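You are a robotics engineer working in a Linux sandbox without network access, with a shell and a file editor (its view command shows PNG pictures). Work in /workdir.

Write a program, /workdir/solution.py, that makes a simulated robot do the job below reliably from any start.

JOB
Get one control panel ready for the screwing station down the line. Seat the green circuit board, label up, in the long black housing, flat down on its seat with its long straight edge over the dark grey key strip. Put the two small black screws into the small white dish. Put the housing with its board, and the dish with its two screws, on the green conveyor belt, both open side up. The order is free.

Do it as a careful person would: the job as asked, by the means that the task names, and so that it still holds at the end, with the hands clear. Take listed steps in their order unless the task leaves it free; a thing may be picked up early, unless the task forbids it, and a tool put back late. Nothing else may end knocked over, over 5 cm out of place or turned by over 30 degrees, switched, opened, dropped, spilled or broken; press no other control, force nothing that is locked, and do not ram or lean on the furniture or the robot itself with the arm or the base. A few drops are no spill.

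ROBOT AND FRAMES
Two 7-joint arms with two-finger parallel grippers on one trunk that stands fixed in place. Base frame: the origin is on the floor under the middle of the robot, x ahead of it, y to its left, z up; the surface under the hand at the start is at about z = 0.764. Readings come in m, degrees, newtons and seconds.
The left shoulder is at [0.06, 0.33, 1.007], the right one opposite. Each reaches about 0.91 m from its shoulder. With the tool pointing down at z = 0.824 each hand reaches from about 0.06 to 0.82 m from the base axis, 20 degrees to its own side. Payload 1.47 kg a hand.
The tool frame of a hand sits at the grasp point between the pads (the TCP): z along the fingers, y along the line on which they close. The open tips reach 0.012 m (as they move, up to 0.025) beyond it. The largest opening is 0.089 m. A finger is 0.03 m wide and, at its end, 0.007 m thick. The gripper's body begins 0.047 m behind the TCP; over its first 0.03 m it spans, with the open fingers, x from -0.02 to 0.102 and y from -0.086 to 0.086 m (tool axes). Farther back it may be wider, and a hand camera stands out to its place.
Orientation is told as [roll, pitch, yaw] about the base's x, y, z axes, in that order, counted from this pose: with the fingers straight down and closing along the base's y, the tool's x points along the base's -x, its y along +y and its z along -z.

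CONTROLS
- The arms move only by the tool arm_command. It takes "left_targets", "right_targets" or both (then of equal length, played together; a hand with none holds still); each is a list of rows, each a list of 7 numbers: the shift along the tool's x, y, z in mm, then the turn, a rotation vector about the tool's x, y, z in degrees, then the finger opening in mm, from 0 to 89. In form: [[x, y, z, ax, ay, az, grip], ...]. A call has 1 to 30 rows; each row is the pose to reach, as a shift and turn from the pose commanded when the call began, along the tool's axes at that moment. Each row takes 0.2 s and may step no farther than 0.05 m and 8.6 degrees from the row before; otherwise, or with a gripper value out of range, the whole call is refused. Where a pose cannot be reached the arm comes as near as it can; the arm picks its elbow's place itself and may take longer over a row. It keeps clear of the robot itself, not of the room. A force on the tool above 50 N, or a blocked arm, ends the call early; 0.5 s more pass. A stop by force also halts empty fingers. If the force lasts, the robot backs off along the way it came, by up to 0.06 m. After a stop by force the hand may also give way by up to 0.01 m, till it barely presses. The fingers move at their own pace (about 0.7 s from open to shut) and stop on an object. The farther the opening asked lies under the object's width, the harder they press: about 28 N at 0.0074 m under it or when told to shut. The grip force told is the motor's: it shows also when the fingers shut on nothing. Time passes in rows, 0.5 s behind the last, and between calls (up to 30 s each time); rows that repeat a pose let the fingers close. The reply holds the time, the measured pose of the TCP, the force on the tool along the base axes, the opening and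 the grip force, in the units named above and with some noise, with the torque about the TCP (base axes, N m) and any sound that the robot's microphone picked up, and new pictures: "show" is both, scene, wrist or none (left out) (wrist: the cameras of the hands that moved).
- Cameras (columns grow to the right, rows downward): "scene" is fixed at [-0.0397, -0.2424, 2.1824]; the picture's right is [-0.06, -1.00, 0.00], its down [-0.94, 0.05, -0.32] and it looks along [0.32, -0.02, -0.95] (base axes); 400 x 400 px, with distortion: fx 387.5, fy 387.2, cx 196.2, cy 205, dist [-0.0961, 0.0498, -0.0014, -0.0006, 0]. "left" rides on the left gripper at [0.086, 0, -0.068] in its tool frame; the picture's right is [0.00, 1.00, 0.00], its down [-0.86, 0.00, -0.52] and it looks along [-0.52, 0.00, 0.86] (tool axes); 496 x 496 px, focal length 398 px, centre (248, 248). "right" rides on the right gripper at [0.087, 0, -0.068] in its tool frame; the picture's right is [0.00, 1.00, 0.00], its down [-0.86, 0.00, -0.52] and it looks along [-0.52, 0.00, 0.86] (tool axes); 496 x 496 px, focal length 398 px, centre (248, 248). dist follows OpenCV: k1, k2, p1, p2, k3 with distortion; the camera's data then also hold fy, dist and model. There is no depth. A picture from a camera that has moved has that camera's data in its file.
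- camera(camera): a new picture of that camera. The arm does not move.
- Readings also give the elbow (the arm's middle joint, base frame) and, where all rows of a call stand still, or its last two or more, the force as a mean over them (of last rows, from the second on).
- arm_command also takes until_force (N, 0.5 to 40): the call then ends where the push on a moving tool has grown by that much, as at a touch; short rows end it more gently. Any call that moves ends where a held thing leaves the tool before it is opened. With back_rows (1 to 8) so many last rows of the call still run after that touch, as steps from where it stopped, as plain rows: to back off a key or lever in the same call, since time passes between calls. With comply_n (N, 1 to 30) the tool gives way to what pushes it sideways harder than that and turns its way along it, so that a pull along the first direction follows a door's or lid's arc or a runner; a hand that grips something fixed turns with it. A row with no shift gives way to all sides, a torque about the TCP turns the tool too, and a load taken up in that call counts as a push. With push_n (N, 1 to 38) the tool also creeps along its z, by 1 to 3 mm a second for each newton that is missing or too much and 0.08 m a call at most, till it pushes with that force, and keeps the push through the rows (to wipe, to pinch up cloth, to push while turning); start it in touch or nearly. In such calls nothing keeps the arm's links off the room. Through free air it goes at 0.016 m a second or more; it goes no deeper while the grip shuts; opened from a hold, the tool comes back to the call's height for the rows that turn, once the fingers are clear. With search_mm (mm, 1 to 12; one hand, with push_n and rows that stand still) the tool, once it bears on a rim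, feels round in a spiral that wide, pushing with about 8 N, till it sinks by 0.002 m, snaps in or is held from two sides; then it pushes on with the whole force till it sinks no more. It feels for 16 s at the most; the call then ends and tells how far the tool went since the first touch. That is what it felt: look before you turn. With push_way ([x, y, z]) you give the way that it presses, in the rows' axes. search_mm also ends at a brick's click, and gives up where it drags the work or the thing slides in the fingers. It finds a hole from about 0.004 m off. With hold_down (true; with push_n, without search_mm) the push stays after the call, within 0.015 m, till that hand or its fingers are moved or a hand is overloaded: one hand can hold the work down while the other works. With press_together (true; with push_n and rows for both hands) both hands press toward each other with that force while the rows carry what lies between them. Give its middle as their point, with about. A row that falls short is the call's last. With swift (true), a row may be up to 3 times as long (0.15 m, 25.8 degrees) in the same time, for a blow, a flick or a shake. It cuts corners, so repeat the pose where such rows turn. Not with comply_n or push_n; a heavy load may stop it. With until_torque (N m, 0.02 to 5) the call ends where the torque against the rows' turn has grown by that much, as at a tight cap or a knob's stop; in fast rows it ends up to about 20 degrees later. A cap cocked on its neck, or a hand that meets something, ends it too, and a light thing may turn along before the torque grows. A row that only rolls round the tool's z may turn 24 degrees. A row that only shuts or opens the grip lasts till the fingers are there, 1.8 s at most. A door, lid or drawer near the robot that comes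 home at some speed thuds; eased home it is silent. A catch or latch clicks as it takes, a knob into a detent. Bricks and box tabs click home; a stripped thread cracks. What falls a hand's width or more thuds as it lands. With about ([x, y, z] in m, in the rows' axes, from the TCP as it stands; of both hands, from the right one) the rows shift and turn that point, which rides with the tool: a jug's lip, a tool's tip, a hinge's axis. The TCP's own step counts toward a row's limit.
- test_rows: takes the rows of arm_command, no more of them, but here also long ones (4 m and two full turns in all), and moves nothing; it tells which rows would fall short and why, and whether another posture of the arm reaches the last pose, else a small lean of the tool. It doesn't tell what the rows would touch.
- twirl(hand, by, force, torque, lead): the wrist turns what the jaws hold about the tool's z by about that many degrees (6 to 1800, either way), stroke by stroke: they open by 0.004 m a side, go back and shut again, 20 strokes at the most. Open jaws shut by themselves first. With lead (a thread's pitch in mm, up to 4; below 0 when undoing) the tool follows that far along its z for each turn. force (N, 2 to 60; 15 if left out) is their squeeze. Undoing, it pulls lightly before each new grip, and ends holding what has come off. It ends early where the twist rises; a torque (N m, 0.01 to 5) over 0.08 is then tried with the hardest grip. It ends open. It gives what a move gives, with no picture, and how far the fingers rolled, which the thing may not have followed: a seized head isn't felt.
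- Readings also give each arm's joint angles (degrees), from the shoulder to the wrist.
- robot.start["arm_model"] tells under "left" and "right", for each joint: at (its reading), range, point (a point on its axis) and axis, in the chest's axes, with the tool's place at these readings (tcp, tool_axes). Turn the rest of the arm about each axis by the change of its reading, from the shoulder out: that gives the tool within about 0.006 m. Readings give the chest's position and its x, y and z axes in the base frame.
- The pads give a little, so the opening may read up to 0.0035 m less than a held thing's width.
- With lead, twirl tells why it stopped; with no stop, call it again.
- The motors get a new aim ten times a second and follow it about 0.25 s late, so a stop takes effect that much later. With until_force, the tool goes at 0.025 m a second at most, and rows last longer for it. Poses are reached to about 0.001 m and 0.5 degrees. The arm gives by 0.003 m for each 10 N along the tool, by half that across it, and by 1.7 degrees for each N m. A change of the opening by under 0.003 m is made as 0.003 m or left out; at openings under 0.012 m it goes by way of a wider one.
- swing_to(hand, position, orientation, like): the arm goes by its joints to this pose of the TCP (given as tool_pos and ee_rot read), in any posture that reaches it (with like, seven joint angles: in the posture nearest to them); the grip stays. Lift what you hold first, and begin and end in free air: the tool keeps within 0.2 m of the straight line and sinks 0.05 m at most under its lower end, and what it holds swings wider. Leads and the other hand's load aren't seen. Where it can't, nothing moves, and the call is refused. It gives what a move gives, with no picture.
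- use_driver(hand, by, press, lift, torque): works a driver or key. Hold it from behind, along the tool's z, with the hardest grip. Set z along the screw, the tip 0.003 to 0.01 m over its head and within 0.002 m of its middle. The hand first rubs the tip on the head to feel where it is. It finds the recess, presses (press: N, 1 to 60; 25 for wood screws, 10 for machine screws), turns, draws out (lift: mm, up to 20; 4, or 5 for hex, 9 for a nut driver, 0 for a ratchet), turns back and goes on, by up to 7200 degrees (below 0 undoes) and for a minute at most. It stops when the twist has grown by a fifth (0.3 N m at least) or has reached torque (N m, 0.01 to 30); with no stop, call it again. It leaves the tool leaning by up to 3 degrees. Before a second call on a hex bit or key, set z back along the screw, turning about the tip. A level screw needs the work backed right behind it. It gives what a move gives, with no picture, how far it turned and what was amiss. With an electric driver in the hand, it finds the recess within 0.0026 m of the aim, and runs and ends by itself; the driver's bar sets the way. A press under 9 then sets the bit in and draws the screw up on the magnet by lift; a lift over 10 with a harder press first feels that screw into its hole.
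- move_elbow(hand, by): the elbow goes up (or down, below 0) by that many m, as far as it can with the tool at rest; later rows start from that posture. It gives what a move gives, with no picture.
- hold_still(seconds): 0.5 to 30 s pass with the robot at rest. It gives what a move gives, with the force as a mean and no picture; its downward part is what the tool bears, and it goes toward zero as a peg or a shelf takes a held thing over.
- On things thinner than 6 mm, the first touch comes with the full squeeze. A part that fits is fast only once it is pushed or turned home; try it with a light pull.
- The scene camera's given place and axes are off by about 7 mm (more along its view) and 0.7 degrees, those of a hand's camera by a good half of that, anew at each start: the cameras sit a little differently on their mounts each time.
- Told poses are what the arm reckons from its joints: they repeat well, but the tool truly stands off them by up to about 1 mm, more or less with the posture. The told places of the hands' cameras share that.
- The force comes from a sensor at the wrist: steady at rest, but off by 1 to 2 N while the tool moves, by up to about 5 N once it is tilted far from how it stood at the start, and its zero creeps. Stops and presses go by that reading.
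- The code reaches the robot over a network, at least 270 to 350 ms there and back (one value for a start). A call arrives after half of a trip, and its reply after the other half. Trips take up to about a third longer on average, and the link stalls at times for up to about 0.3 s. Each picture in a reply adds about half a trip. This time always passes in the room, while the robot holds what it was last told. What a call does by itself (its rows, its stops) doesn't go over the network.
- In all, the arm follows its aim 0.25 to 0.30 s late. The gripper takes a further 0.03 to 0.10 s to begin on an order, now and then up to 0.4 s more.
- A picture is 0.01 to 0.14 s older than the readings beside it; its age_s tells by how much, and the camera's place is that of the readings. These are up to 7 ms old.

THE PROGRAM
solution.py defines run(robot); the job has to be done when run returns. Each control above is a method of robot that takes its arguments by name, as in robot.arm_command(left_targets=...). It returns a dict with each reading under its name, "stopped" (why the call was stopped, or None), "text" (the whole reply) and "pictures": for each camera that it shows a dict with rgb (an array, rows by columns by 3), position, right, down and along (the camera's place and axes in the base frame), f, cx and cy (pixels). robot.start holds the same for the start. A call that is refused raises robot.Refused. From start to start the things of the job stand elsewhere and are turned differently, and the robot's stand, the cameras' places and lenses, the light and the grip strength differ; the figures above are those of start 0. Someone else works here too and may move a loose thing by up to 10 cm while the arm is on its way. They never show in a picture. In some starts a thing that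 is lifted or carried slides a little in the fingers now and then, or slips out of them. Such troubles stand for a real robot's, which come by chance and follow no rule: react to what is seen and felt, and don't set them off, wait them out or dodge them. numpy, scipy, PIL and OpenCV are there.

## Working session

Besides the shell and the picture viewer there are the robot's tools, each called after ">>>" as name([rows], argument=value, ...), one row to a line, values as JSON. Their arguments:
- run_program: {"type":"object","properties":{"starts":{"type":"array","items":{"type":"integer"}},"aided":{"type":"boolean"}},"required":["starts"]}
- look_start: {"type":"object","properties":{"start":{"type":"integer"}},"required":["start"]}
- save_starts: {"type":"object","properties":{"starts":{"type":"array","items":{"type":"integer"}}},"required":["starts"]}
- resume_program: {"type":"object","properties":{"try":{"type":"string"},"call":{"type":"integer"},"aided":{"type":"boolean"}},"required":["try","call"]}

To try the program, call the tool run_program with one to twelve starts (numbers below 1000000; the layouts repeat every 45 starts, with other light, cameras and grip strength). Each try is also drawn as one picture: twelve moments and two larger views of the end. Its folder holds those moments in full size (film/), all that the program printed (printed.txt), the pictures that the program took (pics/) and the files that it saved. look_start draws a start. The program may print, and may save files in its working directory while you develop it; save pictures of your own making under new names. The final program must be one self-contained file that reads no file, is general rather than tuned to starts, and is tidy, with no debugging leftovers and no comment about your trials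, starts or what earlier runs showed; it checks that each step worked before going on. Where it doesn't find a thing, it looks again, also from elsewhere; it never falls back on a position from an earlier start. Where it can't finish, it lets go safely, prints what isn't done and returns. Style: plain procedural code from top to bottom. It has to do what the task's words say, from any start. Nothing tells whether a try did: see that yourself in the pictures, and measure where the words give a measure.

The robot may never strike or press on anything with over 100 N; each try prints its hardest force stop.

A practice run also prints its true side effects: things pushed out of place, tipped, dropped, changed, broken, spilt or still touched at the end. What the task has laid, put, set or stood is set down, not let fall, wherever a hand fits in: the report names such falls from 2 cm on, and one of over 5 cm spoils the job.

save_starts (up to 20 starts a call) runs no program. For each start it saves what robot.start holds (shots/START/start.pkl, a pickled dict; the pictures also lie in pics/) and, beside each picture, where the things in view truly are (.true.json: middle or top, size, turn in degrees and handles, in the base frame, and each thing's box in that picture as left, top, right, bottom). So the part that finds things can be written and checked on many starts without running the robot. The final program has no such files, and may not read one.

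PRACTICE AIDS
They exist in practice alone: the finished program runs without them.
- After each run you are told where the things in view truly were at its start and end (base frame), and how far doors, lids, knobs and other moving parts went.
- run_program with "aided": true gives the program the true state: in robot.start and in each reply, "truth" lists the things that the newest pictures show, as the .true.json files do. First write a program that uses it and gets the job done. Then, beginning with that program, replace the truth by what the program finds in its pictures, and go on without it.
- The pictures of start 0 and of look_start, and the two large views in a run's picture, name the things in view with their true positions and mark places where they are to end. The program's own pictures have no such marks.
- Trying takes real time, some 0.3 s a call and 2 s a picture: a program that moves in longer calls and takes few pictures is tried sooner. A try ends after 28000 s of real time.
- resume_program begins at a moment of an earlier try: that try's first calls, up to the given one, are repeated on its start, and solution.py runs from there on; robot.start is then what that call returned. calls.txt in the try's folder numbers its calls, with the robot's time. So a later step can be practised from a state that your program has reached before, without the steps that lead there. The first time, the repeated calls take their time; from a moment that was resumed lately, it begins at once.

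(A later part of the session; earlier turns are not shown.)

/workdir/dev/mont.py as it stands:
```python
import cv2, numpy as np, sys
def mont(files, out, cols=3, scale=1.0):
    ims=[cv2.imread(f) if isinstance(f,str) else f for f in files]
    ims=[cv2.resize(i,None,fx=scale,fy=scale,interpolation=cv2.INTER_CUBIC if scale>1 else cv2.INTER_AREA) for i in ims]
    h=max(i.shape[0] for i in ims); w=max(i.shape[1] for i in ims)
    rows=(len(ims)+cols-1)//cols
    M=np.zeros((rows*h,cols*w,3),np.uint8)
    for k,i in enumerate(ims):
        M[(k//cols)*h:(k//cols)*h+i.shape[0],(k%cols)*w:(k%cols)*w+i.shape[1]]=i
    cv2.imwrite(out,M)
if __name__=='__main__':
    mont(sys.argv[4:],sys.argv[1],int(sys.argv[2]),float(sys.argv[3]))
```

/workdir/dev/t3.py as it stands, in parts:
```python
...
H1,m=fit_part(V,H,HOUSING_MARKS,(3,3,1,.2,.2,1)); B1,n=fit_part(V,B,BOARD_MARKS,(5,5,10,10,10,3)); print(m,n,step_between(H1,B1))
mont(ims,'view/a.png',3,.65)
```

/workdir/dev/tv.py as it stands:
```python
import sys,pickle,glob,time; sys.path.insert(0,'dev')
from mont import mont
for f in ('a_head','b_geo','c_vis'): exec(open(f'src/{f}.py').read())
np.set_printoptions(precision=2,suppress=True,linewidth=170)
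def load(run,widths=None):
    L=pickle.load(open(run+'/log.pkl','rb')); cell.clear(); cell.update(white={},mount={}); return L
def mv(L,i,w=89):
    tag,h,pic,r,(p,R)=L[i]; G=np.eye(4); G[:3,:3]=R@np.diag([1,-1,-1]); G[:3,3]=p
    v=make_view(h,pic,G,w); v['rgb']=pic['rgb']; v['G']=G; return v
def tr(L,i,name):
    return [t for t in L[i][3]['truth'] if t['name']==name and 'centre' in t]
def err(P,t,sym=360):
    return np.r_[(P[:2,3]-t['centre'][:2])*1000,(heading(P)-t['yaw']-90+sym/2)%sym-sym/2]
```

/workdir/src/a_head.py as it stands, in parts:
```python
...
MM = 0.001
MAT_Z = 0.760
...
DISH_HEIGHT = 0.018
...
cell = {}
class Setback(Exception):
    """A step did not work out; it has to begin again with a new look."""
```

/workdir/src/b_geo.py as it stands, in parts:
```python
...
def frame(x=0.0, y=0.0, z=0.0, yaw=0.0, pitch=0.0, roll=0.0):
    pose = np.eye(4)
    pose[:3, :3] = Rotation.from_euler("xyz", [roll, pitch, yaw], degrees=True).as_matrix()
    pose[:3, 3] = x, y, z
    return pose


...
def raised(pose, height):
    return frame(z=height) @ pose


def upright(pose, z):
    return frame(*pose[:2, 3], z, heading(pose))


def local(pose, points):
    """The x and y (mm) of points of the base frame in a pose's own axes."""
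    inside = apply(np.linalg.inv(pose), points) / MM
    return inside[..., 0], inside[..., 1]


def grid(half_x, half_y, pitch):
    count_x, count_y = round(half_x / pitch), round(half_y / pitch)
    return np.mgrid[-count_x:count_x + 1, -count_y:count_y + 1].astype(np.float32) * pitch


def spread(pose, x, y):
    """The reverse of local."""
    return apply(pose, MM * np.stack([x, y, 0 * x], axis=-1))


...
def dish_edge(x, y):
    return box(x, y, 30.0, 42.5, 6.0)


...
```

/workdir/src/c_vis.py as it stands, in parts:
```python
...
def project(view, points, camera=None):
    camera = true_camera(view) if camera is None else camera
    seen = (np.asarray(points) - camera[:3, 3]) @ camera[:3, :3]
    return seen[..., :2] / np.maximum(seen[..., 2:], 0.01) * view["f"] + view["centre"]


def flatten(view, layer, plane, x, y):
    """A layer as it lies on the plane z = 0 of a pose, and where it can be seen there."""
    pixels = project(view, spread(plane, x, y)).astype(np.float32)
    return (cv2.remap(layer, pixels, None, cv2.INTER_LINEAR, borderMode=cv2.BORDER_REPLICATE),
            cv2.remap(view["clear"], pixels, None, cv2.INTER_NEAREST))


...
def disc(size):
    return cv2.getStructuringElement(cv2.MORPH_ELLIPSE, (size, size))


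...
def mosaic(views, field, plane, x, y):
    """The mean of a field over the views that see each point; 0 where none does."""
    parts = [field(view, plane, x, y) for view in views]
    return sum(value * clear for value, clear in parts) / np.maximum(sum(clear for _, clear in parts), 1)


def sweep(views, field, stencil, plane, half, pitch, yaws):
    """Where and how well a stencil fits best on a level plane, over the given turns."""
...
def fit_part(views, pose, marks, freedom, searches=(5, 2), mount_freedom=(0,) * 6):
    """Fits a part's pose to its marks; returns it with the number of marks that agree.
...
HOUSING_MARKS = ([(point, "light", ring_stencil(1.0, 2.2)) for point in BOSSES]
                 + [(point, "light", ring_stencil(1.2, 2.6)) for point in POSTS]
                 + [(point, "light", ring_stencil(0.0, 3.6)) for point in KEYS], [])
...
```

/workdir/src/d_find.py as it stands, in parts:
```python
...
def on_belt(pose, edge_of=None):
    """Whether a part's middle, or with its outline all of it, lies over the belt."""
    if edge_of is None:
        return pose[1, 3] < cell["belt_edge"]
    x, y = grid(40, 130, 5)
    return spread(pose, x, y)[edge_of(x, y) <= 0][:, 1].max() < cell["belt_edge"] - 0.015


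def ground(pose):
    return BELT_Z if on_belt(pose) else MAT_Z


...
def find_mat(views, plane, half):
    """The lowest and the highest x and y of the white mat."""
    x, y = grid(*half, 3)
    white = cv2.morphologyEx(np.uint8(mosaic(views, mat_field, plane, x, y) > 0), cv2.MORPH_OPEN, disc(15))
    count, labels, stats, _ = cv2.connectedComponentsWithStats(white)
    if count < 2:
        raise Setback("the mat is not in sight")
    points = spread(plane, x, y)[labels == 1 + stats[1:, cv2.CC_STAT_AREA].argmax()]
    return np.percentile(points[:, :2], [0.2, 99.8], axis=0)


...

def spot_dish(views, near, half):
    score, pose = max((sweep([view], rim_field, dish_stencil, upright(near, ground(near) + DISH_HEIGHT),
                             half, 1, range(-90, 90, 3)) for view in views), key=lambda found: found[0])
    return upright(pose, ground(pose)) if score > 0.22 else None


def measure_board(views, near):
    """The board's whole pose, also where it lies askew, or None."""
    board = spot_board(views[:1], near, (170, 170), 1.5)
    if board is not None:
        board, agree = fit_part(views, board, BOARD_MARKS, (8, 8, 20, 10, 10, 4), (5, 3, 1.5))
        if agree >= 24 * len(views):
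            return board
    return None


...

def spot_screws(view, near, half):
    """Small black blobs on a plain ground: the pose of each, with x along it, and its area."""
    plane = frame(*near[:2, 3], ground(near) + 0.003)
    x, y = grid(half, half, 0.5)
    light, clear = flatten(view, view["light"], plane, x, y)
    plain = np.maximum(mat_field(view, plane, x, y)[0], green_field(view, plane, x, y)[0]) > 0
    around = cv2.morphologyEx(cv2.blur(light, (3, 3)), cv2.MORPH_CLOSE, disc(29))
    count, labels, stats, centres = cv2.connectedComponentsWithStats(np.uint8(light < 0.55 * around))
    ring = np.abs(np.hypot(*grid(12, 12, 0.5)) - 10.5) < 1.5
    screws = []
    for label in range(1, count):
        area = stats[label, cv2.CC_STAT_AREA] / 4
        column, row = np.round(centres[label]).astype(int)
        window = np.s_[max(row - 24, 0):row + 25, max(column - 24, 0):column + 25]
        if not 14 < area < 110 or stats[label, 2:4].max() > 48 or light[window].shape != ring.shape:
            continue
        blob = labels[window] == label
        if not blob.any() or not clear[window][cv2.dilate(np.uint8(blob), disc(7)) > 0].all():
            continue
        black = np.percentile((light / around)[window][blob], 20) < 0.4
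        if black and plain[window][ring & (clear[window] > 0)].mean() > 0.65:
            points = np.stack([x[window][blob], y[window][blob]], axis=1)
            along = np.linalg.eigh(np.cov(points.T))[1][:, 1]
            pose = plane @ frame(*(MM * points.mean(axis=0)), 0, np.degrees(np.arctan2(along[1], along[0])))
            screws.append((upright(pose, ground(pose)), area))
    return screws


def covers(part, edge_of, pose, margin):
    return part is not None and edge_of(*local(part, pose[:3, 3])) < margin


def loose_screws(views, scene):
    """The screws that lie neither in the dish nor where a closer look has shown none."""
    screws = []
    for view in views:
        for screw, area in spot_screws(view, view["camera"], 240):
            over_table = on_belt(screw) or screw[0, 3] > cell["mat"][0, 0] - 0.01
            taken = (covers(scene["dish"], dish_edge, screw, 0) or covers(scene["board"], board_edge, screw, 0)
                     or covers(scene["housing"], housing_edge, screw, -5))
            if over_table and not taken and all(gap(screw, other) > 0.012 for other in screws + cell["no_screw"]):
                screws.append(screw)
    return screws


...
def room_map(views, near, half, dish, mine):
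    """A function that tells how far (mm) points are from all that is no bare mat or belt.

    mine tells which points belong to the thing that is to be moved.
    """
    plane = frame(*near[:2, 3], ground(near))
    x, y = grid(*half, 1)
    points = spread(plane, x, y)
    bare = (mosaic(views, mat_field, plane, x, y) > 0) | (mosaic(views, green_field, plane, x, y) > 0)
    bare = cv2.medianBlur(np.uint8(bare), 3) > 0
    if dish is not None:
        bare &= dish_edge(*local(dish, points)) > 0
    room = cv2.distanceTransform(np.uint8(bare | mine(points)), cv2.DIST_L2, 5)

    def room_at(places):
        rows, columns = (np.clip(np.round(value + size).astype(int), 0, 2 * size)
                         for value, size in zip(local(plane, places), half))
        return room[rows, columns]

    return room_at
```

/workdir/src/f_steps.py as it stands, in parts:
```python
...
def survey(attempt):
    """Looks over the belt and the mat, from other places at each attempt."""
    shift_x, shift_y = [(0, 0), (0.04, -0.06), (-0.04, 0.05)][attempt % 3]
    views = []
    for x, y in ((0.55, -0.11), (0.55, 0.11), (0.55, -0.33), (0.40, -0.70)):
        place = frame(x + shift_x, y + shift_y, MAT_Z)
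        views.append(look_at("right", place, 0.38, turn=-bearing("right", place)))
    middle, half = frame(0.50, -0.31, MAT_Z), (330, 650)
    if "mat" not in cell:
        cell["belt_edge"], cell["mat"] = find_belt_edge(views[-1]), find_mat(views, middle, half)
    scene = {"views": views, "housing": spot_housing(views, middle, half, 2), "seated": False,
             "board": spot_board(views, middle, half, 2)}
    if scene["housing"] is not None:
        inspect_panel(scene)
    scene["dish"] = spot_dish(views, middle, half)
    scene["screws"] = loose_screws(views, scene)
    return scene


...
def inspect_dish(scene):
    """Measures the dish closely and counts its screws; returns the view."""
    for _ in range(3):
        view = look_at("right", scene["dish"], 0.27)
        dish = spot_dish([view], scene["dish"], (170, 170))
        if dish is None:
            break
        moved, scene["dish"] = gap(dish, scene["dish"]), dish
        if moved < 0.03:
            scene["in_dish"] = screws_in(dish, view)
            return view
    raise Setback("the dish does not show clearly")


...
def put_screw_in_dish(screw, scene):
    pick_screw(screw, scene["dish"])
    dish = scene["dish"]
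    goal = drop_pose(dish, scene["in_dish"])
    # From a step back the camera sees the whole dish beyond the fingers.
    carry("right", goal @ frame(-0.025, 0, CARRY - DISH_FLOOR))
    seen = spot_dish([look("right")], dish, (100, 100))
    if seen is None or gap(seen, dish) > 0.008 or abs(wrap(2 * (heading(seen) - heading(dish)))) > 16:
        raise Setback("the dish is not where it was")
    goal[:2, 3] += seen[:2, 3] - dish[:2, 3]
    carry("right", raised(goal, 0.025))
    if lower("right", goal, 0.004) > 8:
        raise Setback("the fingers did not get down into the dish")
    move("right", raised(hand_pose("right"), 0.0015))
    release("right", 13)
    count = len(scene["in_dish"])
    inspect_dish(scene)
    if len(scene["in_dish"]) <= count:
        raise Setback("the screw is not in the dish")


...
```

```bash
for n in ('survey','pick_board','bring_board_nearer','seat_board','ship_housing','pick_screw','put_screw_in_dish','ship_dish','put_back','inspect_panel','inspect_dish','carry','release','take'): traced(n,True,False)
_seated=is_seated
def is_seated(b,h):
    r=_seated(b,h)
    if b is not None: say('   SEAT',step_between(h,b),r)
    return r
_mv=make_view
def make_view(hand,picture,G,w):
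    LOG.append(dict(hand=hand,pic=picture,G=G,w=w,truth=cell['reply'].get('truth'),mount=dict(cell['mount']),t=cell['reply']['time']))
    say('   PIC',len(LOG)-1,hand,short(G),'w%.1f'%w,np.round(cell['reply'][hand+'_joint angles']).astype(int))
    return _mv(hand,picture,G,w)
_cmd=command
def command(hand,poses,**o):
    r=_cmd(hand,poses,**o)
    if r and 'until_force' not in o: say('   STOP',r)
    elif r: say('   touch',str(r)[:60],np.array(cell['reply'][hand+'_wrist_force']))
    if 'sound' in cell['reply'] and cell['reply']['sound']: say('   SOUND',cell['reply']['sound'])
    return r
_grip=grip
def grip(hand,o):
    _grip(hand,o); say('   grip',hand,o,'%.1f'%width(hand),cell['reply'][hand+'_finger_force'])
_run=run
def run(robot):
    try: _run(robot)
    except Exception: print(traceback.format_exc()[-900:])
    print('t',cell['reply'].get('time'),'pics',len(LOG))
    open('trace.txt','w').write('\n'.join(TXT)+'\n')
    pickle.dump(dict(log=LOG,white=cell['white'],mount=cell['mount'],mat=cell.get('mat'),belt_edge=cell.get('belt_edge')),open('log.pkl','wb'))
E
cat > mk.sh <<'E'
#!/bin/bash
cd /workdir; cat src/a_head.py src/b_geo.py src/c_vis.py src/d_find.py src/e_move.py src/f_steps.py > solution.py
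cp solution.py dev/clean.py
for f in "$@"; do cat dev/$f.py >> solution.py; done
python -c "import solution" && wc -l solution.py
E
chmod +x mk.sh; ./mk.sh dbg
cat > dev/t6.py <<'E'
exec(open('dev/tv.py').read()); exec(open('src/d_find.py').read())
for run in sorted(glob.glob('runs/007*')):
    L=load(run); mv(L,2); V=[mv(L,i) for i in (2,3,1,0)]; cell['no_screw']=[]
    g=lambda n:[t for i in (0,1,2,3) for t in tr(L,i,n)]
    t0=time.time(); middle, half = frame(0.50, -0.31, MAT_Z), (330, 650)
    cell['belt_edge']=find_belt_edge(V[-1]); cell['mat']=find_mat(V,middle,half)
    sc={'housing':spot_housing(V,middle,half,2),'board':spot_board(V,middle,half,2),'dish':spot_dish(V,middle,half)}
    S=loose_screws(V,sc); T={tuple(t['centre'][:2]) for t in g('small black screw')}
    H=np.array(g('panel housing')[0]['centre'][:2])
    print(run[9:],'edge %.3f'%(cell['belt_edge']-g('conveyor belt')[0]['centre'][1]-.25),((cell['mat']-H)*1000).round().ravel(),[k for k,v in sc.items() if v is None],len(T),[round(1000*min(np.linalg.norm(s[:2,3]-t) for t in T)) for s in S],'%.1fs'%(time.time()-t0),
      [[round(a) for s,a in spot_screws(v,v['camera'],240)] for v in V+[mv(L,8)]+[mv(L,i,18) for i in range(10,len(L))]])
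E
python dev/t6.py
```

```text
1105 solution.py
start1 edge -0.001 [ -48. -211.  273.  587.] [] 2 [4, 6, 292, 203, 334] 7.1s [[25, 25, 30], [18, 17, 14], [20, 23], [], [28, 30], [], []]
start13 edge 0.012 [ -55. -205.  269.  587.] [] 2 [4, 347, 296, 324, 283, 472, 7, 105] 7.3s [[29, 14, 24], [22, 15, 37, 22, 57], [26, 28, 20], [], [28], [], []]
start16 edge 0.013 [ -56. -211.  280.  584.] [] 2 [149, 6, 185, 7] 7.1s [[28], [21, 15], [20], [], [], [], []]
start2 edge 0.007 [ -55. -208.  269.  587.] [] 2 [177, 126, 196, 8, 10] 7.4s [[15, 15, 19], [26, 15], [26], [], [], [], []]
start22 edge 0.001 [ -51. -208.  267.  587.] [] 2 [4, 199, 192, 3] 7.4s [[19, 23], [18], [17], [], [27], [31, 21], []]
start23 edge -0.000 [ -51. -208.  270.  491.] [] 2 [411, 1, 1] 7.4s [[32], [], [21, 20], [], [29], [28], []]
start26 edge 0.000 [ -48. -211.  276.  587.] [] 2 [3, 132, 205, 3] 7.4s [[24, 23, 20], [20], [23], [], [30], [], []]
start3 edge 0.001 [ -48. -205.  270.  587.] [] 2 [6, 327, 395, 2, 206] 7.4s [[16, 28, 32, 22], [17], [24, 24], [42], [26, 32], [], []]
start38 edge 0.005 [ -99. -208.  273.  586.] [] 2 [1, 1, 322, 212] 7.6s [[20, 22, 16], [30], [19], [], [29, 21], [], []]
start39 edge 0.002 [ -55. -200.  272.  619.] [] 2 [4, 4, 18, 89] 7.6s [[21, 19, 26, 21], [22], [], [], [], [], [36]]
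start44 edge 0.009 [ -58. -211.  269.  584.] [] 2 [6, 195, 3] 7.3s [[16, 38], [], [20], [], [28], [], []]
start9 edge 0.006 [ -59. -211.  268.  586.] [] 2 [31, 8, 7, 201] 7.4s [[14, 19, 20], [24, 17], [26], [], [], [], []]<string>:109: RuntimeWarning: invalid value encountered in divide
```

```bash
cd /workdir; wc -l src/*; cat > dev/t7.py <<'E'
exec(open('dev/tv.py').read()); exec(open('src/d_find.py').read())
fp=[];miss=[]
def crop(v,p,txt):
    u=project(v,p); im=cv2.getRectSubPix(np.ascontiguousarray(v['rgb'][...,::-1]),(70,70),tuple(map(float,u))); im=cv2.resize(im,(140,140),interpolation=cv2.INTER_CUBIC)
    cv2.putText(im,txt,(2,12),0,.45,(0,255,255),1); return im
for run in sorted(glob.glob('runs/007*')):
    L=load(run); mv(L,2); cell['belt_edge']=-.55
    V=[mv(L,i) for i in (5,6,7)]; Ht=tr(L,5,'panel housing')[0]
    fit_part(V,frame(*Ht['centre'][:2],MAT_Z),HOUSING_MARKS,(8,8,.3,.05,.05,2),(8,5,2),(4,4,8,.4,.4,.4))
    for i in (0,1,2,3,8,10,11):
        if i>=len(L): continue
        v=mv(L,i,18 if i>9 else 89); T=[np.array(t['centre']) for t in tr(L,i,'small black screw')]
        S=spot_screws(v,v['camera'],240)
        for s,a in S:
            if all(np.linalg.norm(s[:2,3]-t[:2])>.008 for t in T): fp.append(crop(v,s[:3,3],f'{run[14:]}:{i} {a:.0f}'))
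        for t in T:
            u=project(v,t)
            if (u>15).all() and (u<480).all() and all(np.linalg.norm(s[:2,3]-t[:2])>.008 for s,a in S): miss.append(crop(v,t,f'M {run[14:]}:{i} c{v["clear"][int(u[1]),int(u[0])]}'))
print(len(fp),len(miss)); mont(fp+miss,'view/a.png',12,1)
E
python dev/t7.py
```

```text
   53 src/a_head.py
  112 src/b_geo.py
  190 src/c_vis.py
  160 src/d_find.py
  158 src/e_move.py
  378 src/f_steps.py
 1051 total
40 12<string>:109: RuntimeWarning: invalid value encountered in divide
```

View /workdir/view/a.png

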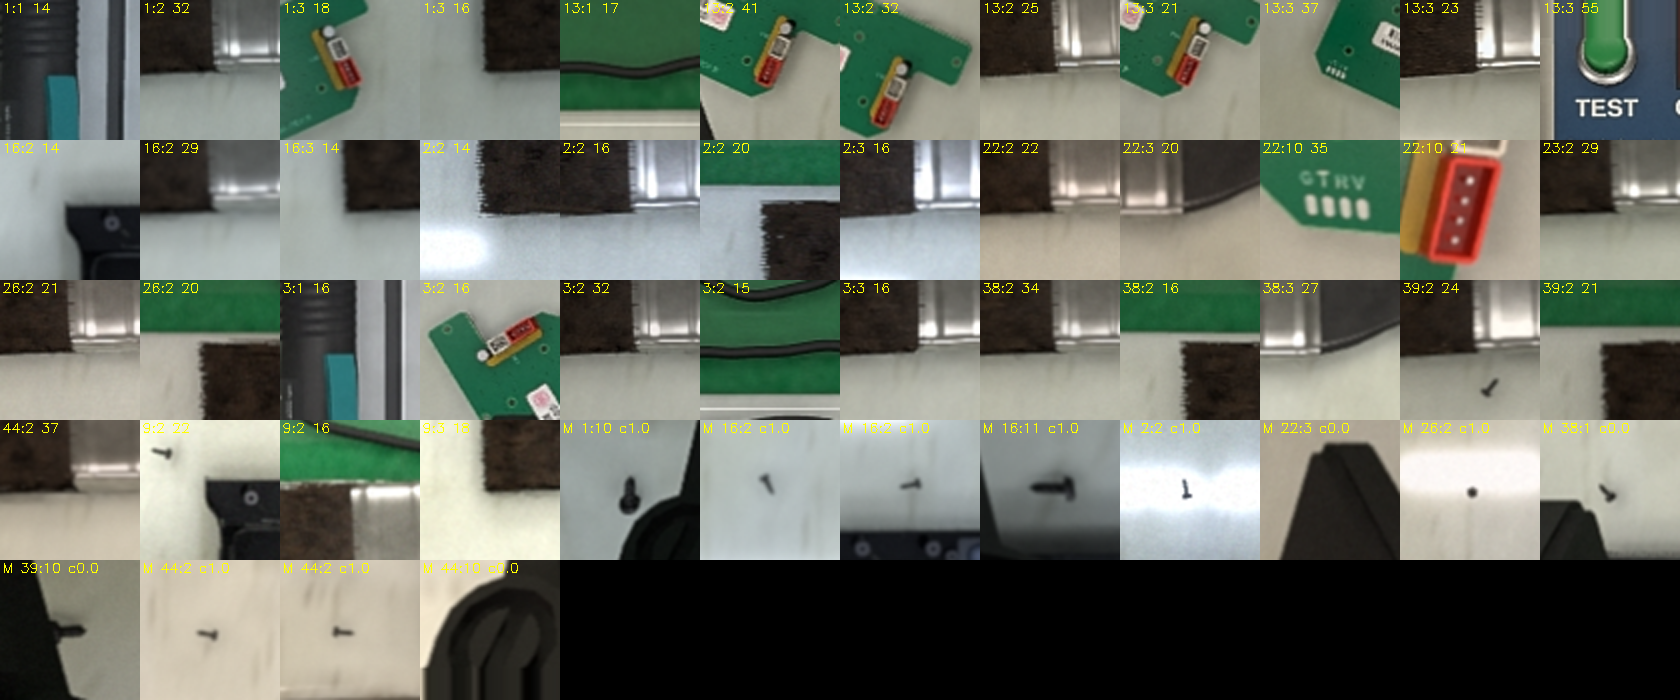

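```bash
cd /workdir; python - <<'E'
s=open('src/d_find.py').read()
a=s.index('def spot_screws'); b=s.index('def covers')
s=s[:a]+'''def spot_screws(view, near, half):
    """Small black blobs alone on white or green: the pose of each, with x along it, and its area."""
    plane = frame(*near[:2, 3], ground(near) + 0.003)
    x, y = grid(half, half, 0.5)
    (light, clear), (tint, _), (green, _) = (flatten(view, view[layer], plane, x, y)
                                             for layer in ("light", "tint", "green"))
    light = cv2.blur(light, (3, 3))
    plain = ((light > 0.3) & (tint < 0.2 * light)) | (green > 0.1)
    dark = light < 0.65 * cv2.morphologyEx(light, cv2.MORPH_CLOSE, disc(29))
    _, labels, stats, centres = cv2.connectedComponentsWithStats(np.uint8(dark))
    distance = np.hypot(*grid(14, 14, 0.5))
    ring = (distance > 8) & (distance < 12)
    screws = []
    for label in np.flatnonzero((stats[:, cv2.CC_STAT_AREA] > 30) & (stats[:, 2:4].max(axis=1) < 50)):
        column, row = np.round(centres[label]).astype(int)
        window = np.s_[max(row - 28, 0):row + 29, max(column - 28, 0):column + 29]
        if light[window].shape != ring.shape or plain[window][ring].mean() < 0.6:
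            continue
        shade = light[window] / np.median(light[window][ring])
        core = np.unravel_index(np.where(labels[window] == label, shade, 9).argmin(), shade.shape)
        pieces = cv2.connectedComponents(np.uint8(shade < (1 + shade[core]) / 2))[1]
        blob = pieces == pieces[core]
        area = blob.sum() / 4
        if shade[core] < 0.55 and 12 < area < 100 and distance[blob].max() < 13 and clear[window][blob].all():
            points = np.stack([x[window][blob], y[window][blob]], axis=1)
            along = np.linalg.eigh(np.cov(points.T))[1][:, 1]
            pose = plane @ frame(*(MM * points.mean(axis=0)), 0, np.degrees(np.arctan2(along[1], along[0])))
            screws.append((upright(pose, ground(pose)), area))
    return screws


'''+s[b:]
open('src/d_find.py','w').write(s)
E
python dev/t7.py; python dev/t6.py | cut -d' ' -f1,11-
```

```text
30 6
start1 [] 2 [4, 6] 7.0s [[29, 92, 28], [], [24, 26], [], [22, 31, 32], [], []]
start13 [] 2 [4, 472, 7, 150] 7.0s [[30, 28], [45], [57, 61, 27, 20, 48], [], [28], [], []]
start16 [] 2 [0, 6, 125] 7.0s [[29, 25, 26, 46], [31], [30], [], [], [], []]
start2 [] 2 [7, 337, 10] 7.0s [[18], [31, 44], [29], [], [], [], []]
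start22 [] 2 [4, 3] 7.2s [[20], [], [25], [], [32], [], []]
start23 [] 2 [0, 1] 7.4s [[], [], [29, 29], [], [30], [29], []]
start26 [] 2 [3, 3, 194] 7.3s [[16, 28], [24, 21], [28], [], [32], [], []]
start3 [] 2 [308, 6, 341, 2] 7.3s [[18, 46, 26], [24], [26, 26], [], [26, 32], [], []]
start38 [] 2 [1, 1, 226] 7.6s [[79, 25, 22], [22], [20], [], [31, 21], [], []]
start39 [] 2 [4, 3, 371, 245] 7.7s [[28, 27], [44, 27, 52, 41], [], [], [30], [], [38]]
start44 [] 2 [6, 4, 146] 7.6s [[27, 25, 27, 42], [], [14, 63, 37, 26], [], [30], [], []]
start9 [] 2 [8, 7] 7.5s [[14, 26, 25], [28], [29], [], [], [], []]
```

View /workdir/view/a.png

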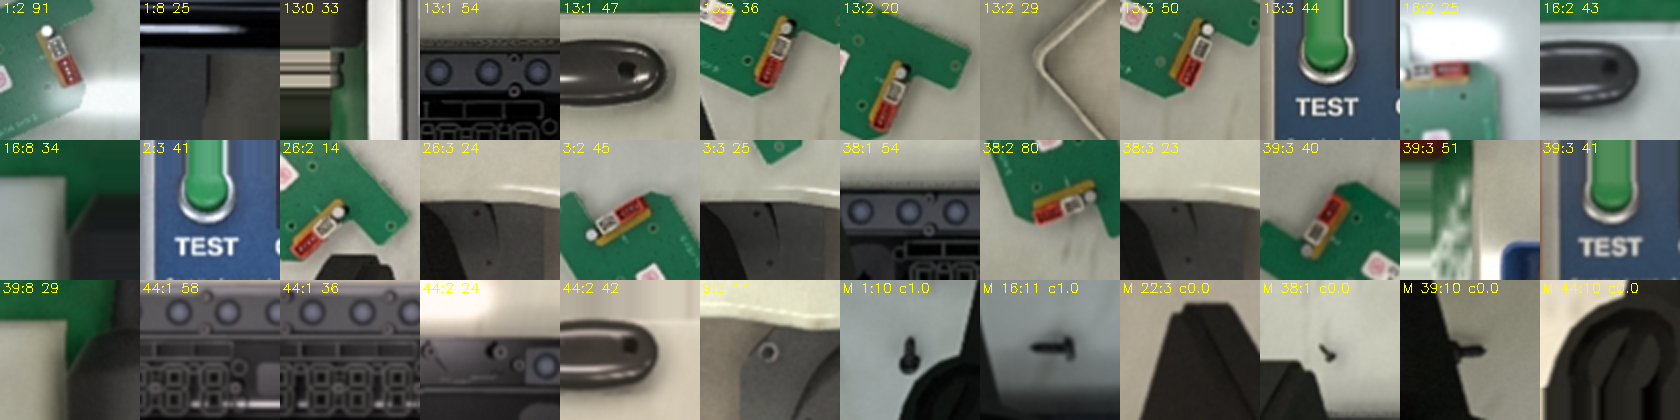

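```bash
cd /workdir; python - <<'E'
s=open('src/d_find.py').read()
s=s.replace('''    white = cv2.morphologyEx(np.uint8(mosaic(views, mat_field, plane, x, y) > 0), cv2.MORPH_OPEN, disc(15))
    count, labels, stats, _ = cv2.connectedComponentsWithStats(white)
    if count < 2:
        raise Setback("the mat is not in sight")
    points = spread(plane, x, y)[labels == 1 + stats[1:, cv2.CC_STAT_AREA].argmax()]
    return np.percentile(points[:, :2], [0.2, 99.8], axis=0)
''','''    white = cv2.morphologyEx(np.uint8(mosaic(views, mat_field, plane, x, y) > 0), cv2.MORPH_OPEN, disc(9))
    rows, columns = (np.flatnonzero(count > 0.35 * count.max()) for count in (white.sum(axis=1), white.sum(axis=0)))
    if len(rows) < 50 or len(columns) < 50:
        raise Setback("the mat is not in sight")
    return spread(plane, x, y)[rows[[0, -1]], columns[[0, -1]], :2]
''')
a=s.index('def spot_dish'); b=s.index('def measure_board')
s=s[:a]+'''def spot_dish(views, near=None, half=240):
    """The dish by its rim, near a place or else below each view's camera."""
    found = []
    for view in views:
        middle = frame(*(view["camera"] if near is None else near)[:2, 3])
        found.append(sweep([view], rim_field, dish_stencil, raised(middle, ground(middle) + DISH_HEIGHT),
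                           (half, half), 1, range(-90, 90, 3)))
    score, pose = max(found, key=lambda fit: fit[0])
    return upright(pose, ground(pose)) if score > 0.22 else None


'''+s[b:]
s=s.replace('''def loose_screws''','''def bare(views, plane, x, y):
    """Where there is nothing but white or green ground."""
    return (mosaic(views, mat_field, plane, x, y) > 0) | (mosaic(views, green_field, plane, x, y) > 0)


def loose_screws''')
s=s.replace('''            over_table = on_belt(screw) or screw[0, 3] > cell["mat"][0, 0] - 0.01
''','''            low, high = cell["mat"][:, 0]
            over_table = ((on_belt(screw) or low - 0.01 < screw[0, 3] < high + 0.04)
                          and bare(views, screw, *grid(12, 12, 2)).mean() > 0.65)
''')
s=s.replace('''    bare = (mosaic(views, mat_field, plane, x, y) > 0) | (mosaic(views, green_field, plane, x, y) > 0)
    bare = cv2.medianBlur(np.uint8(bare), 3) > 0
    if dish is not None:
        bare &= dish_edge(*local(dish, points)) > 0
    room = cv2.distanceTransform(np.uint8(bare | mine(points)), cv2.DIST_L2, 5)''','''    free = cv2.medianBlur(np.uint8(bare(views, plane, x, y)), 3) > 0
    if dish is not None:
        free &= dish_edge(*local(dish, points)) > 0
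    room = cv2.distanceTransform(np.uint8(free | mine(points)), cv2.DIST_L2, 5)''')
s=s.replace('for screw, area in spot_screws(view, view["camera"], 240)','for screw, _ in spot_screws(view, view["camera"], 240)')
open('src/d_find.py','w').write(s)
s=open('src/f_steps.py').read()
s=s.replace('spot_dish(views, middle, half)','spot_dish(views)').replace('scene["dish"], (170, 170))','scene["dish"], 170)').replace('dish, (100, 100))\n    if seen','dish, 100)\n    if seen')
open('src/f_steps.py','w').write(s)
E
sed -i 's/spot_dish(V,middle,half)/spot_dish(V)/; s/,$/)/; /\[\[round(a)/d' dev/t6.py; python dev/t6.py; grep -n "spot_dish" src/*.py; ./mk.sh dbg
```

```text
start1 edge -0.001 [ -48. -211.  273.  494.] [] 2 [4, 6] 3.2s
start13 edge 0.012 [ -55. -208.  269.  503.] [] 2 [4, 7] 3.2s
start16 edge 0.013 [ -53. -211.  277.  506.] [] 2 [0, 6] 3.1s
start2 edge 0.007 [ -55. -208.  269.  500.] [] 2 [7, 10] 3.2s
start22 edge 0.001 [ -51. -208.  267.  494.] [] 2 [4, 3] 3.2s
start23 edge -0.000 [ -48. -208.  270.  494.] [] 2 [0, 1] 3.3s
start26 edge 0.000 [ -45. -211.  276.  494.] [] 2 [3, 3] 3.3s
start3 edge 0.001 [ -42. -205.  270.  497.] [] 2 [6, 2] 3.4s
start38 edge 0.005 [ -48. -208.  273.  497.] [] 2 [1, 1] 3.3s
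start39 edge 0.002 [ -55. -203.  272.  499.] [] 2 [4, 3, 371] 3.4s
start44 edge 0.009 [ -55. -211.  269.  500.] [] 2 [6, 4] 3.3s
start9 edge 0.006 [ -56. -211.  268.  500.] [] 2 [8, 7] 3.2s
src/d_find.py:50:def spot_dish(views, near=None, half=240):
src/f_steps.py:19:    scene["dish"] = spot_dish(views)
src/f_steps.py:57:        dish = spot_dish([view], scene["dish"], 170)
src/f_steps.py:277:    seen = spot_dish([look("right")], dish, 100)
src/f_steps.py:300:    seen = spot_dish([look("right")], dish, 100)
1118 solution.py
```

>>> run_program(starts=[0], aided=true)

```text
start 0: the program ran to its end; ended at 466 s after 228 calls; force stops 0; side effects: none; picture: runs/008_start0/film.png
truly, at the start (base frame, m): circuit board middle [0.426, 0.106, 0.765], turned -37.0 degrees; board seat top [0.421, -0.248, 0.772], turned -90.0 degrees; small black screw middle [0.394, -0.05, 0.762], turned -177.0 degrees; screw dish top [0.537, -0.048, 0.762], turned 100.0 degrees; small black screw middle [0.534, -0.23, 0.762], turned 147.0 degrees; panel housing middle [0.419, -0.249, 0.775], turned -90.0 degrees; conveyor belt middle [0.285, -0.786, 0.728], turned -90.0 degrees; screw dish middle [0.537, -0.048, 0.769], turned 100.0 degrees; broad dust brush middle [0.661, -0.04, 0.768], turned 92.0 degrees; screwdriver bit middle [0.466, -0.478, 0.771], turned to -0.0 degrees (shut 0.0, open 360.0); torque ring middle [0.499, -0.478, 0.771], turned to -0.0 degrees (shut -90.0, open 90.0); screwdriver trigger middle [0.558, -0.48, 0.795], turned to -0.0 degrees (shut 0.0, open 9.0); silicone key strip middle [0.44, -0.249, 0.767], turned -90.0 degrees; electric screwdriver middle [0.593, -0.478, 0.771], turned -90.0 degrees; silicone key strip middle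 [0.537, 0.267, 0.768], turned -2.0 degrees; silicone key strip middle [0.543, 0.289, 0.768], turned -1.0 degrees
truly, at the end (base frame, m): circuit board middle [0.421, -0.247, 0.777], turned -90.0 degrees; board seat top [0.421, -0.248, 0.772], turned -90.0 degrees; small black screw middle [0.438, -0.662, 0.77], turned -179.0 degrees; small black screw middle [0.441, -0.628, 0.77], turned 29.0 degrees; panel housing middle [0.419, -0.249, 0.775], turned -90.0 degrees; conveyor belt middle [0.285, -0.786, 0.728], turned -90.0 degrees; screw dish middle [0.441, -0.646, 0.773], turned 90.0 degrees; screwdriver bit middle [0.466, -0.478, 0.771], turned to -0.0 degrees (shut 0.0, open 360.0); torque ring middle [0.499, -0.478, 0.771], turned to -0.0 degrees (shut -90.0, open 90.0); lot card middle [0.416, 0.3, 0.761], turned -90.0 degrees; screwdriver trigger middle [0.558, -0.48, 0.795], turned to -0.0 degrees (shut 0.0, open 9.0); silicone key strip middle [0.543, 0.333, 0.768], turned -3.0 degrees; silicone key strip middle [0.539, 0.311, 0.768], turned -3.0 degrees; electric screwdriver middle [0.593, -0.478, 0.771], turned -90.0 degrees; key strip tray middle [0.54, 0.3, 0.771], turned -92.0 degrees; silicone key strip middle [0.543, 0.289, 0.768], turned -1.0 degrees
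truly, parts that move: screwdriver bit turns from 0 (shut) to 360 (open) degrees: -0 at the start, -0 to -0 on the way, -0 at the end; torque ring turns from -90 (shut) to 90 (open) degrees: -0 at the start, -0 to -0 on the way, -0 at the end; screwdriver trigger turns from 0 (shut) to 9 (open) degrees: -0 at the start, -0 to -0 on the way, -0 at the end; tester power switch turns from -12 (shut) to 12 (open) degrees: -12 at the start, -12 to -12 on the way, -12 at the end; direction switch slides from -5 (shut) to 5 (open) mm: 5 at the start, 5 to 5 on the way, 5 at the end; test button slides from 0 (shut) to 4 (open) mm: -0 at the start, -0 to -0 on the way, -0 at the end; screwdriver speed dial turns from -45 (shut) to 45 (open) degrees: 45 at the start, 45 to 45 on the way, 45 at the end
Setback: the housing does not show clearly
Setback: the housing does not show clearly
Setback: the housing does not show clearly
Setback: the housing does not show clearly
Setback: the housing does not show clearly
Setback: the housing does not show clearly
Setback: the housing does not show clearly
Setback: the housing does not show clearly
Setback: the housing does not show clearly
Not done: the board is not seated in the housing; the housing is not on the belt; the two screws are not in the dish; the dish is not on the belt
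t 465.4 pics 81
```

```bash
cd /workdir; cut -c1-170 runs/008_start0/trace.txt | grep -v 'spot_screws\|sweep' | head -150
```

```text
   6.5 >> survey 0
   9.7    PIC 0 right <511.0 -109.8 1037.6 h-0.0 l31.1> w88.8 [ 22 -14   8 130 -22  38  45]
  13.0    PIC 1 right <511.7 110.1 1037.3 h-0.3 l31.2> w88.8 [ 68  16 -19  95 -24  51  62]
  16.8    PIC 2 right <511.6 -330.4 1037.4 h-0.1 l30.9> w88.8 [-15 -27  14 142  12  33  -9]
  21.0    PIC 3 right <361.8 -700.3 1036.9 h-0.2 l30.9> w88.8 [-35 -13 -24 126  27  53 -73]
  21.0    find_belt_edge -> -0.538
  21.0    find_mat -> [[ 0.38 -0.46]
 [ 0.69  0.24]]
  21.0 >> inspect_panel {..}
  26.4    PIC 4 right <437.5 -251.4 927.1 h11.9 l11.7> w88.8 [-15 -24  26 148  16  42 -12]
  30.6    PIC 5 right <430.6 -267.1 926.5 h-63.2 l11.2> w88.8 [ 28 -17 -12 142 -18  54  90]
  36.4    PIC 6 right <425.3 -240.1 926.6 h86.6 l11.2> w88.8 [ -2 -17  10 142  17  54 -89]
  36.4    fit_part -> [<419.0 -252.6 758.9 h0.2 l0.4> 18]
  36.4    fit_part -> [<430.2 -253.5 759.5 h177.6 l5.0> 3]
  36.4    fit_part -> [<418.6 -249.2 760.0 h0.2 l0.0> 50]
  36.4    fit_part -> [<418.5 -249.2 760.0 h0.2 l0.4> 51]
  36.4    fit_part -> [<427.5 -248.1 762.8 h179.9 l5.7> 5]
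  36.4    loose_screws -> [<394.4 -52.1 760.0 h92.6 l0.0> <534.2 -233.5 760.0 h80.4 l0.0>]
  36.4 >> inspect_dish {..}
  44.3    PIC 7 right <505.1 -70.2 927.1 h30.5 l31.2> w88.8 [ 26  -3   4 141   0  11   0]
  44.3    screws_in -> []
  44.3 >> seat_board {..}
  44.3 >> pick_board right <426.0 100.0 760.0 h52.0 l0.0>
  46.6    grip right 22 21.6 0.1
  51.0    PIC 8 right <463.1 65.0 858.5 h51.8 l0.2> w21.6 [ 43  25   1 103  -1  53  -7]
  51.0    fit_part -> [<425.2 103.3 760.0 h53.6 l0.3> 60]
  56.2    touch stopped in row 7 (right hand): the force on the tool changed [-0.4 -0.2  0.7]
  56.2    lower right <462.9 69.3 788.6 h53.6 l0.0> 0.003 -> -0.2
  57.4 >> take right 0 4.5 10 board
  58.8    grip right 0 7.2 28.1
  58.8 >> carry right <463.0 69.0 831.3 h53.2 l0.3>
  61.4    PIC 9 right <463.1 69.1 830.8 h53.2 l0.2> w6.8 [ 43  27   2 104  -1  49  -8]
  61.4    fit_part -> [<426.8 102.9 802.1 h53.5 l1.0> 41]
  61.4 >> carry right <402.7 -298.3 829.6 h-0.1 l0.9>
  67.3    PIC 10 right <404.0 -297.4 829.9 h-0.1 l1.0> w6.8 [ 20 -11 -16 154  -5  36   9]
  67.3    fit_part -> [<411.2 -248.0 800.8 h0.2 l0.3> 42]
  67.3    fit_part -> [<418.7 -249.2 760.0 h0.1 l0.4> 9]
  73.2    touch stopped in row 8 (right hand): the force on the tool changed [-0.9  0.   0.5]
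  73.2    lower right <413.2 -298.3 801.0 h-0.2 l0.9> 0.004 -> 0.204
  74.2    PIC 11 right <413.6 -297.9 801.3 h-0.5 l1.1> w6.8 [ 21  -4 -16 153  -2  29   7]
  74.2    fit_part -> [<421.6 -248.9 772.7 h0.5 l0.8> 38]
  74.2    SEAT [ 2.85  0.22 12.7  -0.67  0.02  0.46] True
  74.2 >> release right
  76.0    grip right 22 22.0 0.1
  77.7 >> inspect_panel {..}
  81.0    grip right 89 88.8 0.0
  84.0    PIC 12 right <433.2 -246.6 925.8 h12.5 l10.3> w88.8 [ 13 -21   0 148   0  43   0]
  88.0    PIC 13 right <425.2 -263.5 926.4 h-62.1 l10.3> w88.8 [ 27 -18 -11 143 -17  54  88]
  93.7    PIC 14 right <419.0 -233.9 926.4 h87.7 l10.4> w88.8 [ -2 -18  11 143  17  54 -89]
  93.7    fit_part -> [<249.8 -286.8 759.6 h12.3 l0.1> 1]
  93.7    fit_part -> [<253.8 -291.5 757.3 h-167.4 l0.5> 1]
  93.7 !! inspect_panel Setback('the housing does not show clearly')
  93.7 !! seat_board Setback('the housing does not show clearly')
  96.5 >> put_screw_in_dish <394.4 -52.1 760.0 h92.6 l0.0> {..}
  96.5 >> pick_screw <394.4 -52.1 760.0 h92.6 l0.0> <537.6 -50.5 760.0 h9.0 l0.0>
  99.9    PIC 15 right <380.2 -63.8 930.8 h39.8 l24.0> w88.8 [  9 -25  33 153  28  27 -20]
 101.9    grip right 18 17.6 0.1
 106.1    PIC 16 right <394.4 -49.7 835.0 h91.2 l0.3> w17.6 [ 37   6   3 134   0  40 -51]
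 110.2    touch stopped in row 11 (right hand): the force on the tool change [-0.4  0.1  0.6]
 110.2    lower right <394.5 -50.1 784.7 h91.2 l0.0> 0.005 -> 0.1
 110.2 >> take right 0 1.8 12 screw
 111.8    grip right 0 5.6 26.8
 111.8 >> carry right <394.5 -50.1 826.7 h91.2 l0.0>
 113.2 >> carry right <543.9 -90.0 826.7 h99.0 l0.0>
 116.5    PIC 17 right <544.3 -90.5 825.2 h98.9 l0.2> w5.6 [ 26  24   1 110   0  46 -72]
 116.5 >> carry right <538.9 -64.3 812.2 h99.0 l0.0>
 120.8    touch stopped in row 9 (right hand): the force on the tool changed [-0.2  0.2  0.6]
 120.8    lower right <538.9 -64.3 787.2 h99.0 l0.0> 0.004 -> 1.3
 121.8 >> release right 13
 123.3    grip right 13 12.8 0.0
 124.9 >> inspect_dish {..}
 128.5    grip right 89 88.8 0.0
 132.1    PIC 18 right <504.0 -70.5 927.3 h30.6 l30.8> w88.8 [ 31  -3  -1 141   0  11  -1]
 132.1    screws_in -> [<537.5 -66.4 760.0 h103.4 l0.0>]
 132.1 >> put_screw_in_dish <534.2 -233.5 760.0 h80.4 l0.0> {..}
 132.1 >> pick_screw <534.2 -233.5 760.0 h80.4 l0.0> <537.6 -50.5 760.0 h9.0 l0.0>
 136.5    PIC 19 right <496.9 -240.9 927.5 h11.6 l30.9> w88.8 [-27 -21  44 152  42  16 -31]
 138.5    grip right 18 18.4 0.1
 142.8    PIC 20 right <533.2 -233.2 834.7 h77.8 l0.4> w18.4 [  9  13   2 124   0  42 -66]
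 147.1    touch stopped in row 11 (right hand): the force on the tool change [-0.8  0.1  0.5]
 147.1    lower right <533.8 -233.1 784.7 h77.8 l0.0> 0.005 -> 0
 147.1 >> take right 0 1.8 12 screw
 148.8    grip right 0 5.2 26.3
 148.8 >> carry right <533.8 -233.1 826.7 h77.8 l0.0>
 150.3 >> carry right <539.2 -60.4 826.7 h99.0 l0.0>
 153.6    PIC 21 right <538.5 -60.7 827.9 h99.1 l0.2> w5.2 [ 19  25  11 108  -6  47 -66]
 153.6 >> carry right <534.3 -34.7 812.2 h99.0 l0.0>
 158.1    touch stopped in row 10 (right hand): the force on the tool change [-0.7  0.1  0.6]
 158.1    lower right <534.3 -34.7 787.2 h99.0 l0.0> 0.004 -> 1
 159.1 >> release right 13
 160.5    grip right 13 12.8 0.0
 162.2 >> inspect_dish {..}
 165.5    grip right 89 88.8 0.0
 168.8    PIC 22 right <504.7 -69.7 927.9 h30.4 l31.2> w88.8 [ 23  -3   8 141   1  11  -1]
 168.8    screws_in -> [<533.9 -34.2 760.0 h104.6 l0.0> <537.0 -66.3 760.0 h105.1 l0.0>]
 168.8 >> ship_dish {..}
 168.8 >> inspect_dish {..}
 171.4    PIC 23 right <504.7 -69.8 927.9 h30.4 l31.2> w88.8 [ 23  -3   8 141   1  11  -1]
 171.4    screws_in -> [<534.0 -34.2 760.0 h105.3 l0.0> <537.0 -66.4 760.0 h106.2 l0.0>]
 173.3    grip right 72 72.1 0.1
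 179.6    PIC 24 right <537.9 -50.8 843.8 h98.9 l0.1> w72.1 [ 29  24   1 107  -1  49 -68]
 183.7    lower right <537.6 -49.5 783.5 h99.0 l0.0> 0 -> 0.4
 183.7 >> take right 45 55 64 dish
 185.9    grip right 45 60.0 27.7
 185.9 >> carry right <538.1 -49.6 826.4 h99.2 l0.3>
 187.3 >> carry right <430.6 -49.7 826.4 h90.2 l0.3>
 189.3 >> carry right <430.6 -647.0 826.4 h90.2 l0.3>
 195.0 >> carry right <440.6 -647.0 826.4 h90.2 l0.3>
 199.2    touch stopped in row 12 (right hand): the force on the tool change [-0.6  0.   0.4]
 199.2    lower right <440.6 -647.0 788.4 h90.2 l0.3> 0.012 -> 0.1
 199.2 >> release right
 200.6    grip right 72 72.1 0.0
 203.3 >> survey 1
 206.2    grip right 89 88.8 0.0
 211.6    PIC 25 right <551.1 -170.2 1037.1 h-0.2 l31.3> w88.8 [ 25 -12  -4 129 -21  35  35]
 215.8    PIC 26 right <551.1 50.3 1037.5 h-0.0 l31.0> w88.8 [ 52  12 -10 101 -26  47  57]
 219.8    PIC 27 right <551.2 -389.2 1037.3 h-0.2 l31.3> w88.8 [-34 -19  24 134  22  33 -24]
 223.1    PIC 28 right <401.1 -759.8 1037.2 h-0.0 l30.9> w88.8 [-64   2   4 110  33  56 -76]
 223.1 >> inspect_panel {..}
 227.8    PIC 29 right <437.3 -247.0 926.9 h12.3 l12.0> w88.8 [-11 -23  24 149  14  42 -10]
 232.1    PIC 30 right <432.5 -262.1 926.8 h-62.6 l11.2> w88.8 [ 29 -17 -12 142 -18  54  90]
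 237.9    PIC 31 right <426.7 -235.7 926.4 h87.2 l11.3> w88.8 [ -3 -16  11 141  18  54 -90]
 237.9    fit_part -> [<264.0 -278.5 760.0 h12.0 l0.0> 0]
 237.9    fit_part -> [<264.6 -280.3 760.6 h-167.9 l0.1> 1]
 237.9 !! inspect_panel Setback('the housing does not show clearly')
 237.9 !! survey Setback('the housing does not show clearly')
 239.7 >> survey 2
 244.5    PIC 32 right <471.8 -60.0 1037.3 h-0.1 l31.2> w88.8 [ 15 -15  22 130 -20  41  51]
 247.9    PIC 33 right <471.5 159.8 1037.2 h0.1 l31.0> w88.8 [ 79  20 -26  90 -20  55  65]
 251.5    PIC 34 right <488.3 -279.9 1039.5 h-0.3 l27.4> w88.8 [  8 -29   0 142  -6  40  12]
 255.2    PIC 35 right <351.8 -649.8 1040.3 h-0.1 l24.9> w88.8 [-44 -21 -12 131  20  56 -64]
 255.2 >> inspect_panel {..}
 259.9    PIC 36 right <321.2 25.3 922.4 h53.5 l31.1> w88.8 [ 15 -21  44 153  45  15 -33]
 264.4    PIC 37 right <357.5 51.2 927.0 h-21.1 l11.0> w88.8 [ 42   4  15 121 -14  54  86]
 270.0    PIC 38 right <335.7 67.2 926.7 h128.6 l10.9> w88.8 [ 32   4  20 121  12  54 -84]
 270.0    fit_part -> [<185.9 114.0 760.4 h-20.3 l0.5> 1]
 270.0    fit_part -> [<192.0 122.7 759.2 h160.1 l0.3> 1]
 270.0 !! inspect_panel Setback('the housing does not show clearly')
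 270.0 !! survey Setback('the housing does not show clearly')
 271.9 >> survey 3
 276.5    PIC 39 right <511.8 -109.5 1037.2 h-0.1 l31.2> w88.8 [ 19 -14  11 130 -20  38  44]
 281.1    PIC 40 right <511.5 109.6 1037.2 h-0.2 l30.9> w88.8 [ 67  16 -18  95 -24  52  62]
 284.9    PIC 41 right <511.1 -329.9 1037.2 h-0.1 l31.2> w88.8 [-14 -27  14 143  12  33  -9]
 288.4    PIC 42 right <361.8 -700.1 1037.5 h0.1 l31.1> w88.8 [-35 -13 -24 126  27  53 -73]
 288.4 >> inspect_panel {..}
 293.0    PIC 43 right <436.2 -247.5 926.8 h12.3 l11.7> w88.8 [-15 -24  27 148  16  42 -12]
 297.3    PIC 44 right <430.4 -262.5 926.7 h-62.4 l10.9> w88.8 [ 28 -17 -12 142 -18  54  89]
 303.0    PIC 45 right <424.4 -235.8 926.7 h87.5 l10.9> w88.8 [ -2 -17  10 142  17  54 -89]
 303.0    fit_part -> [<264.2 -278.8 767.0 h13.4 l0.8> 2]
 303.0    fit_part -> [<258.8 -280.7 762.9 h-166.3 l0.5> 1]
```

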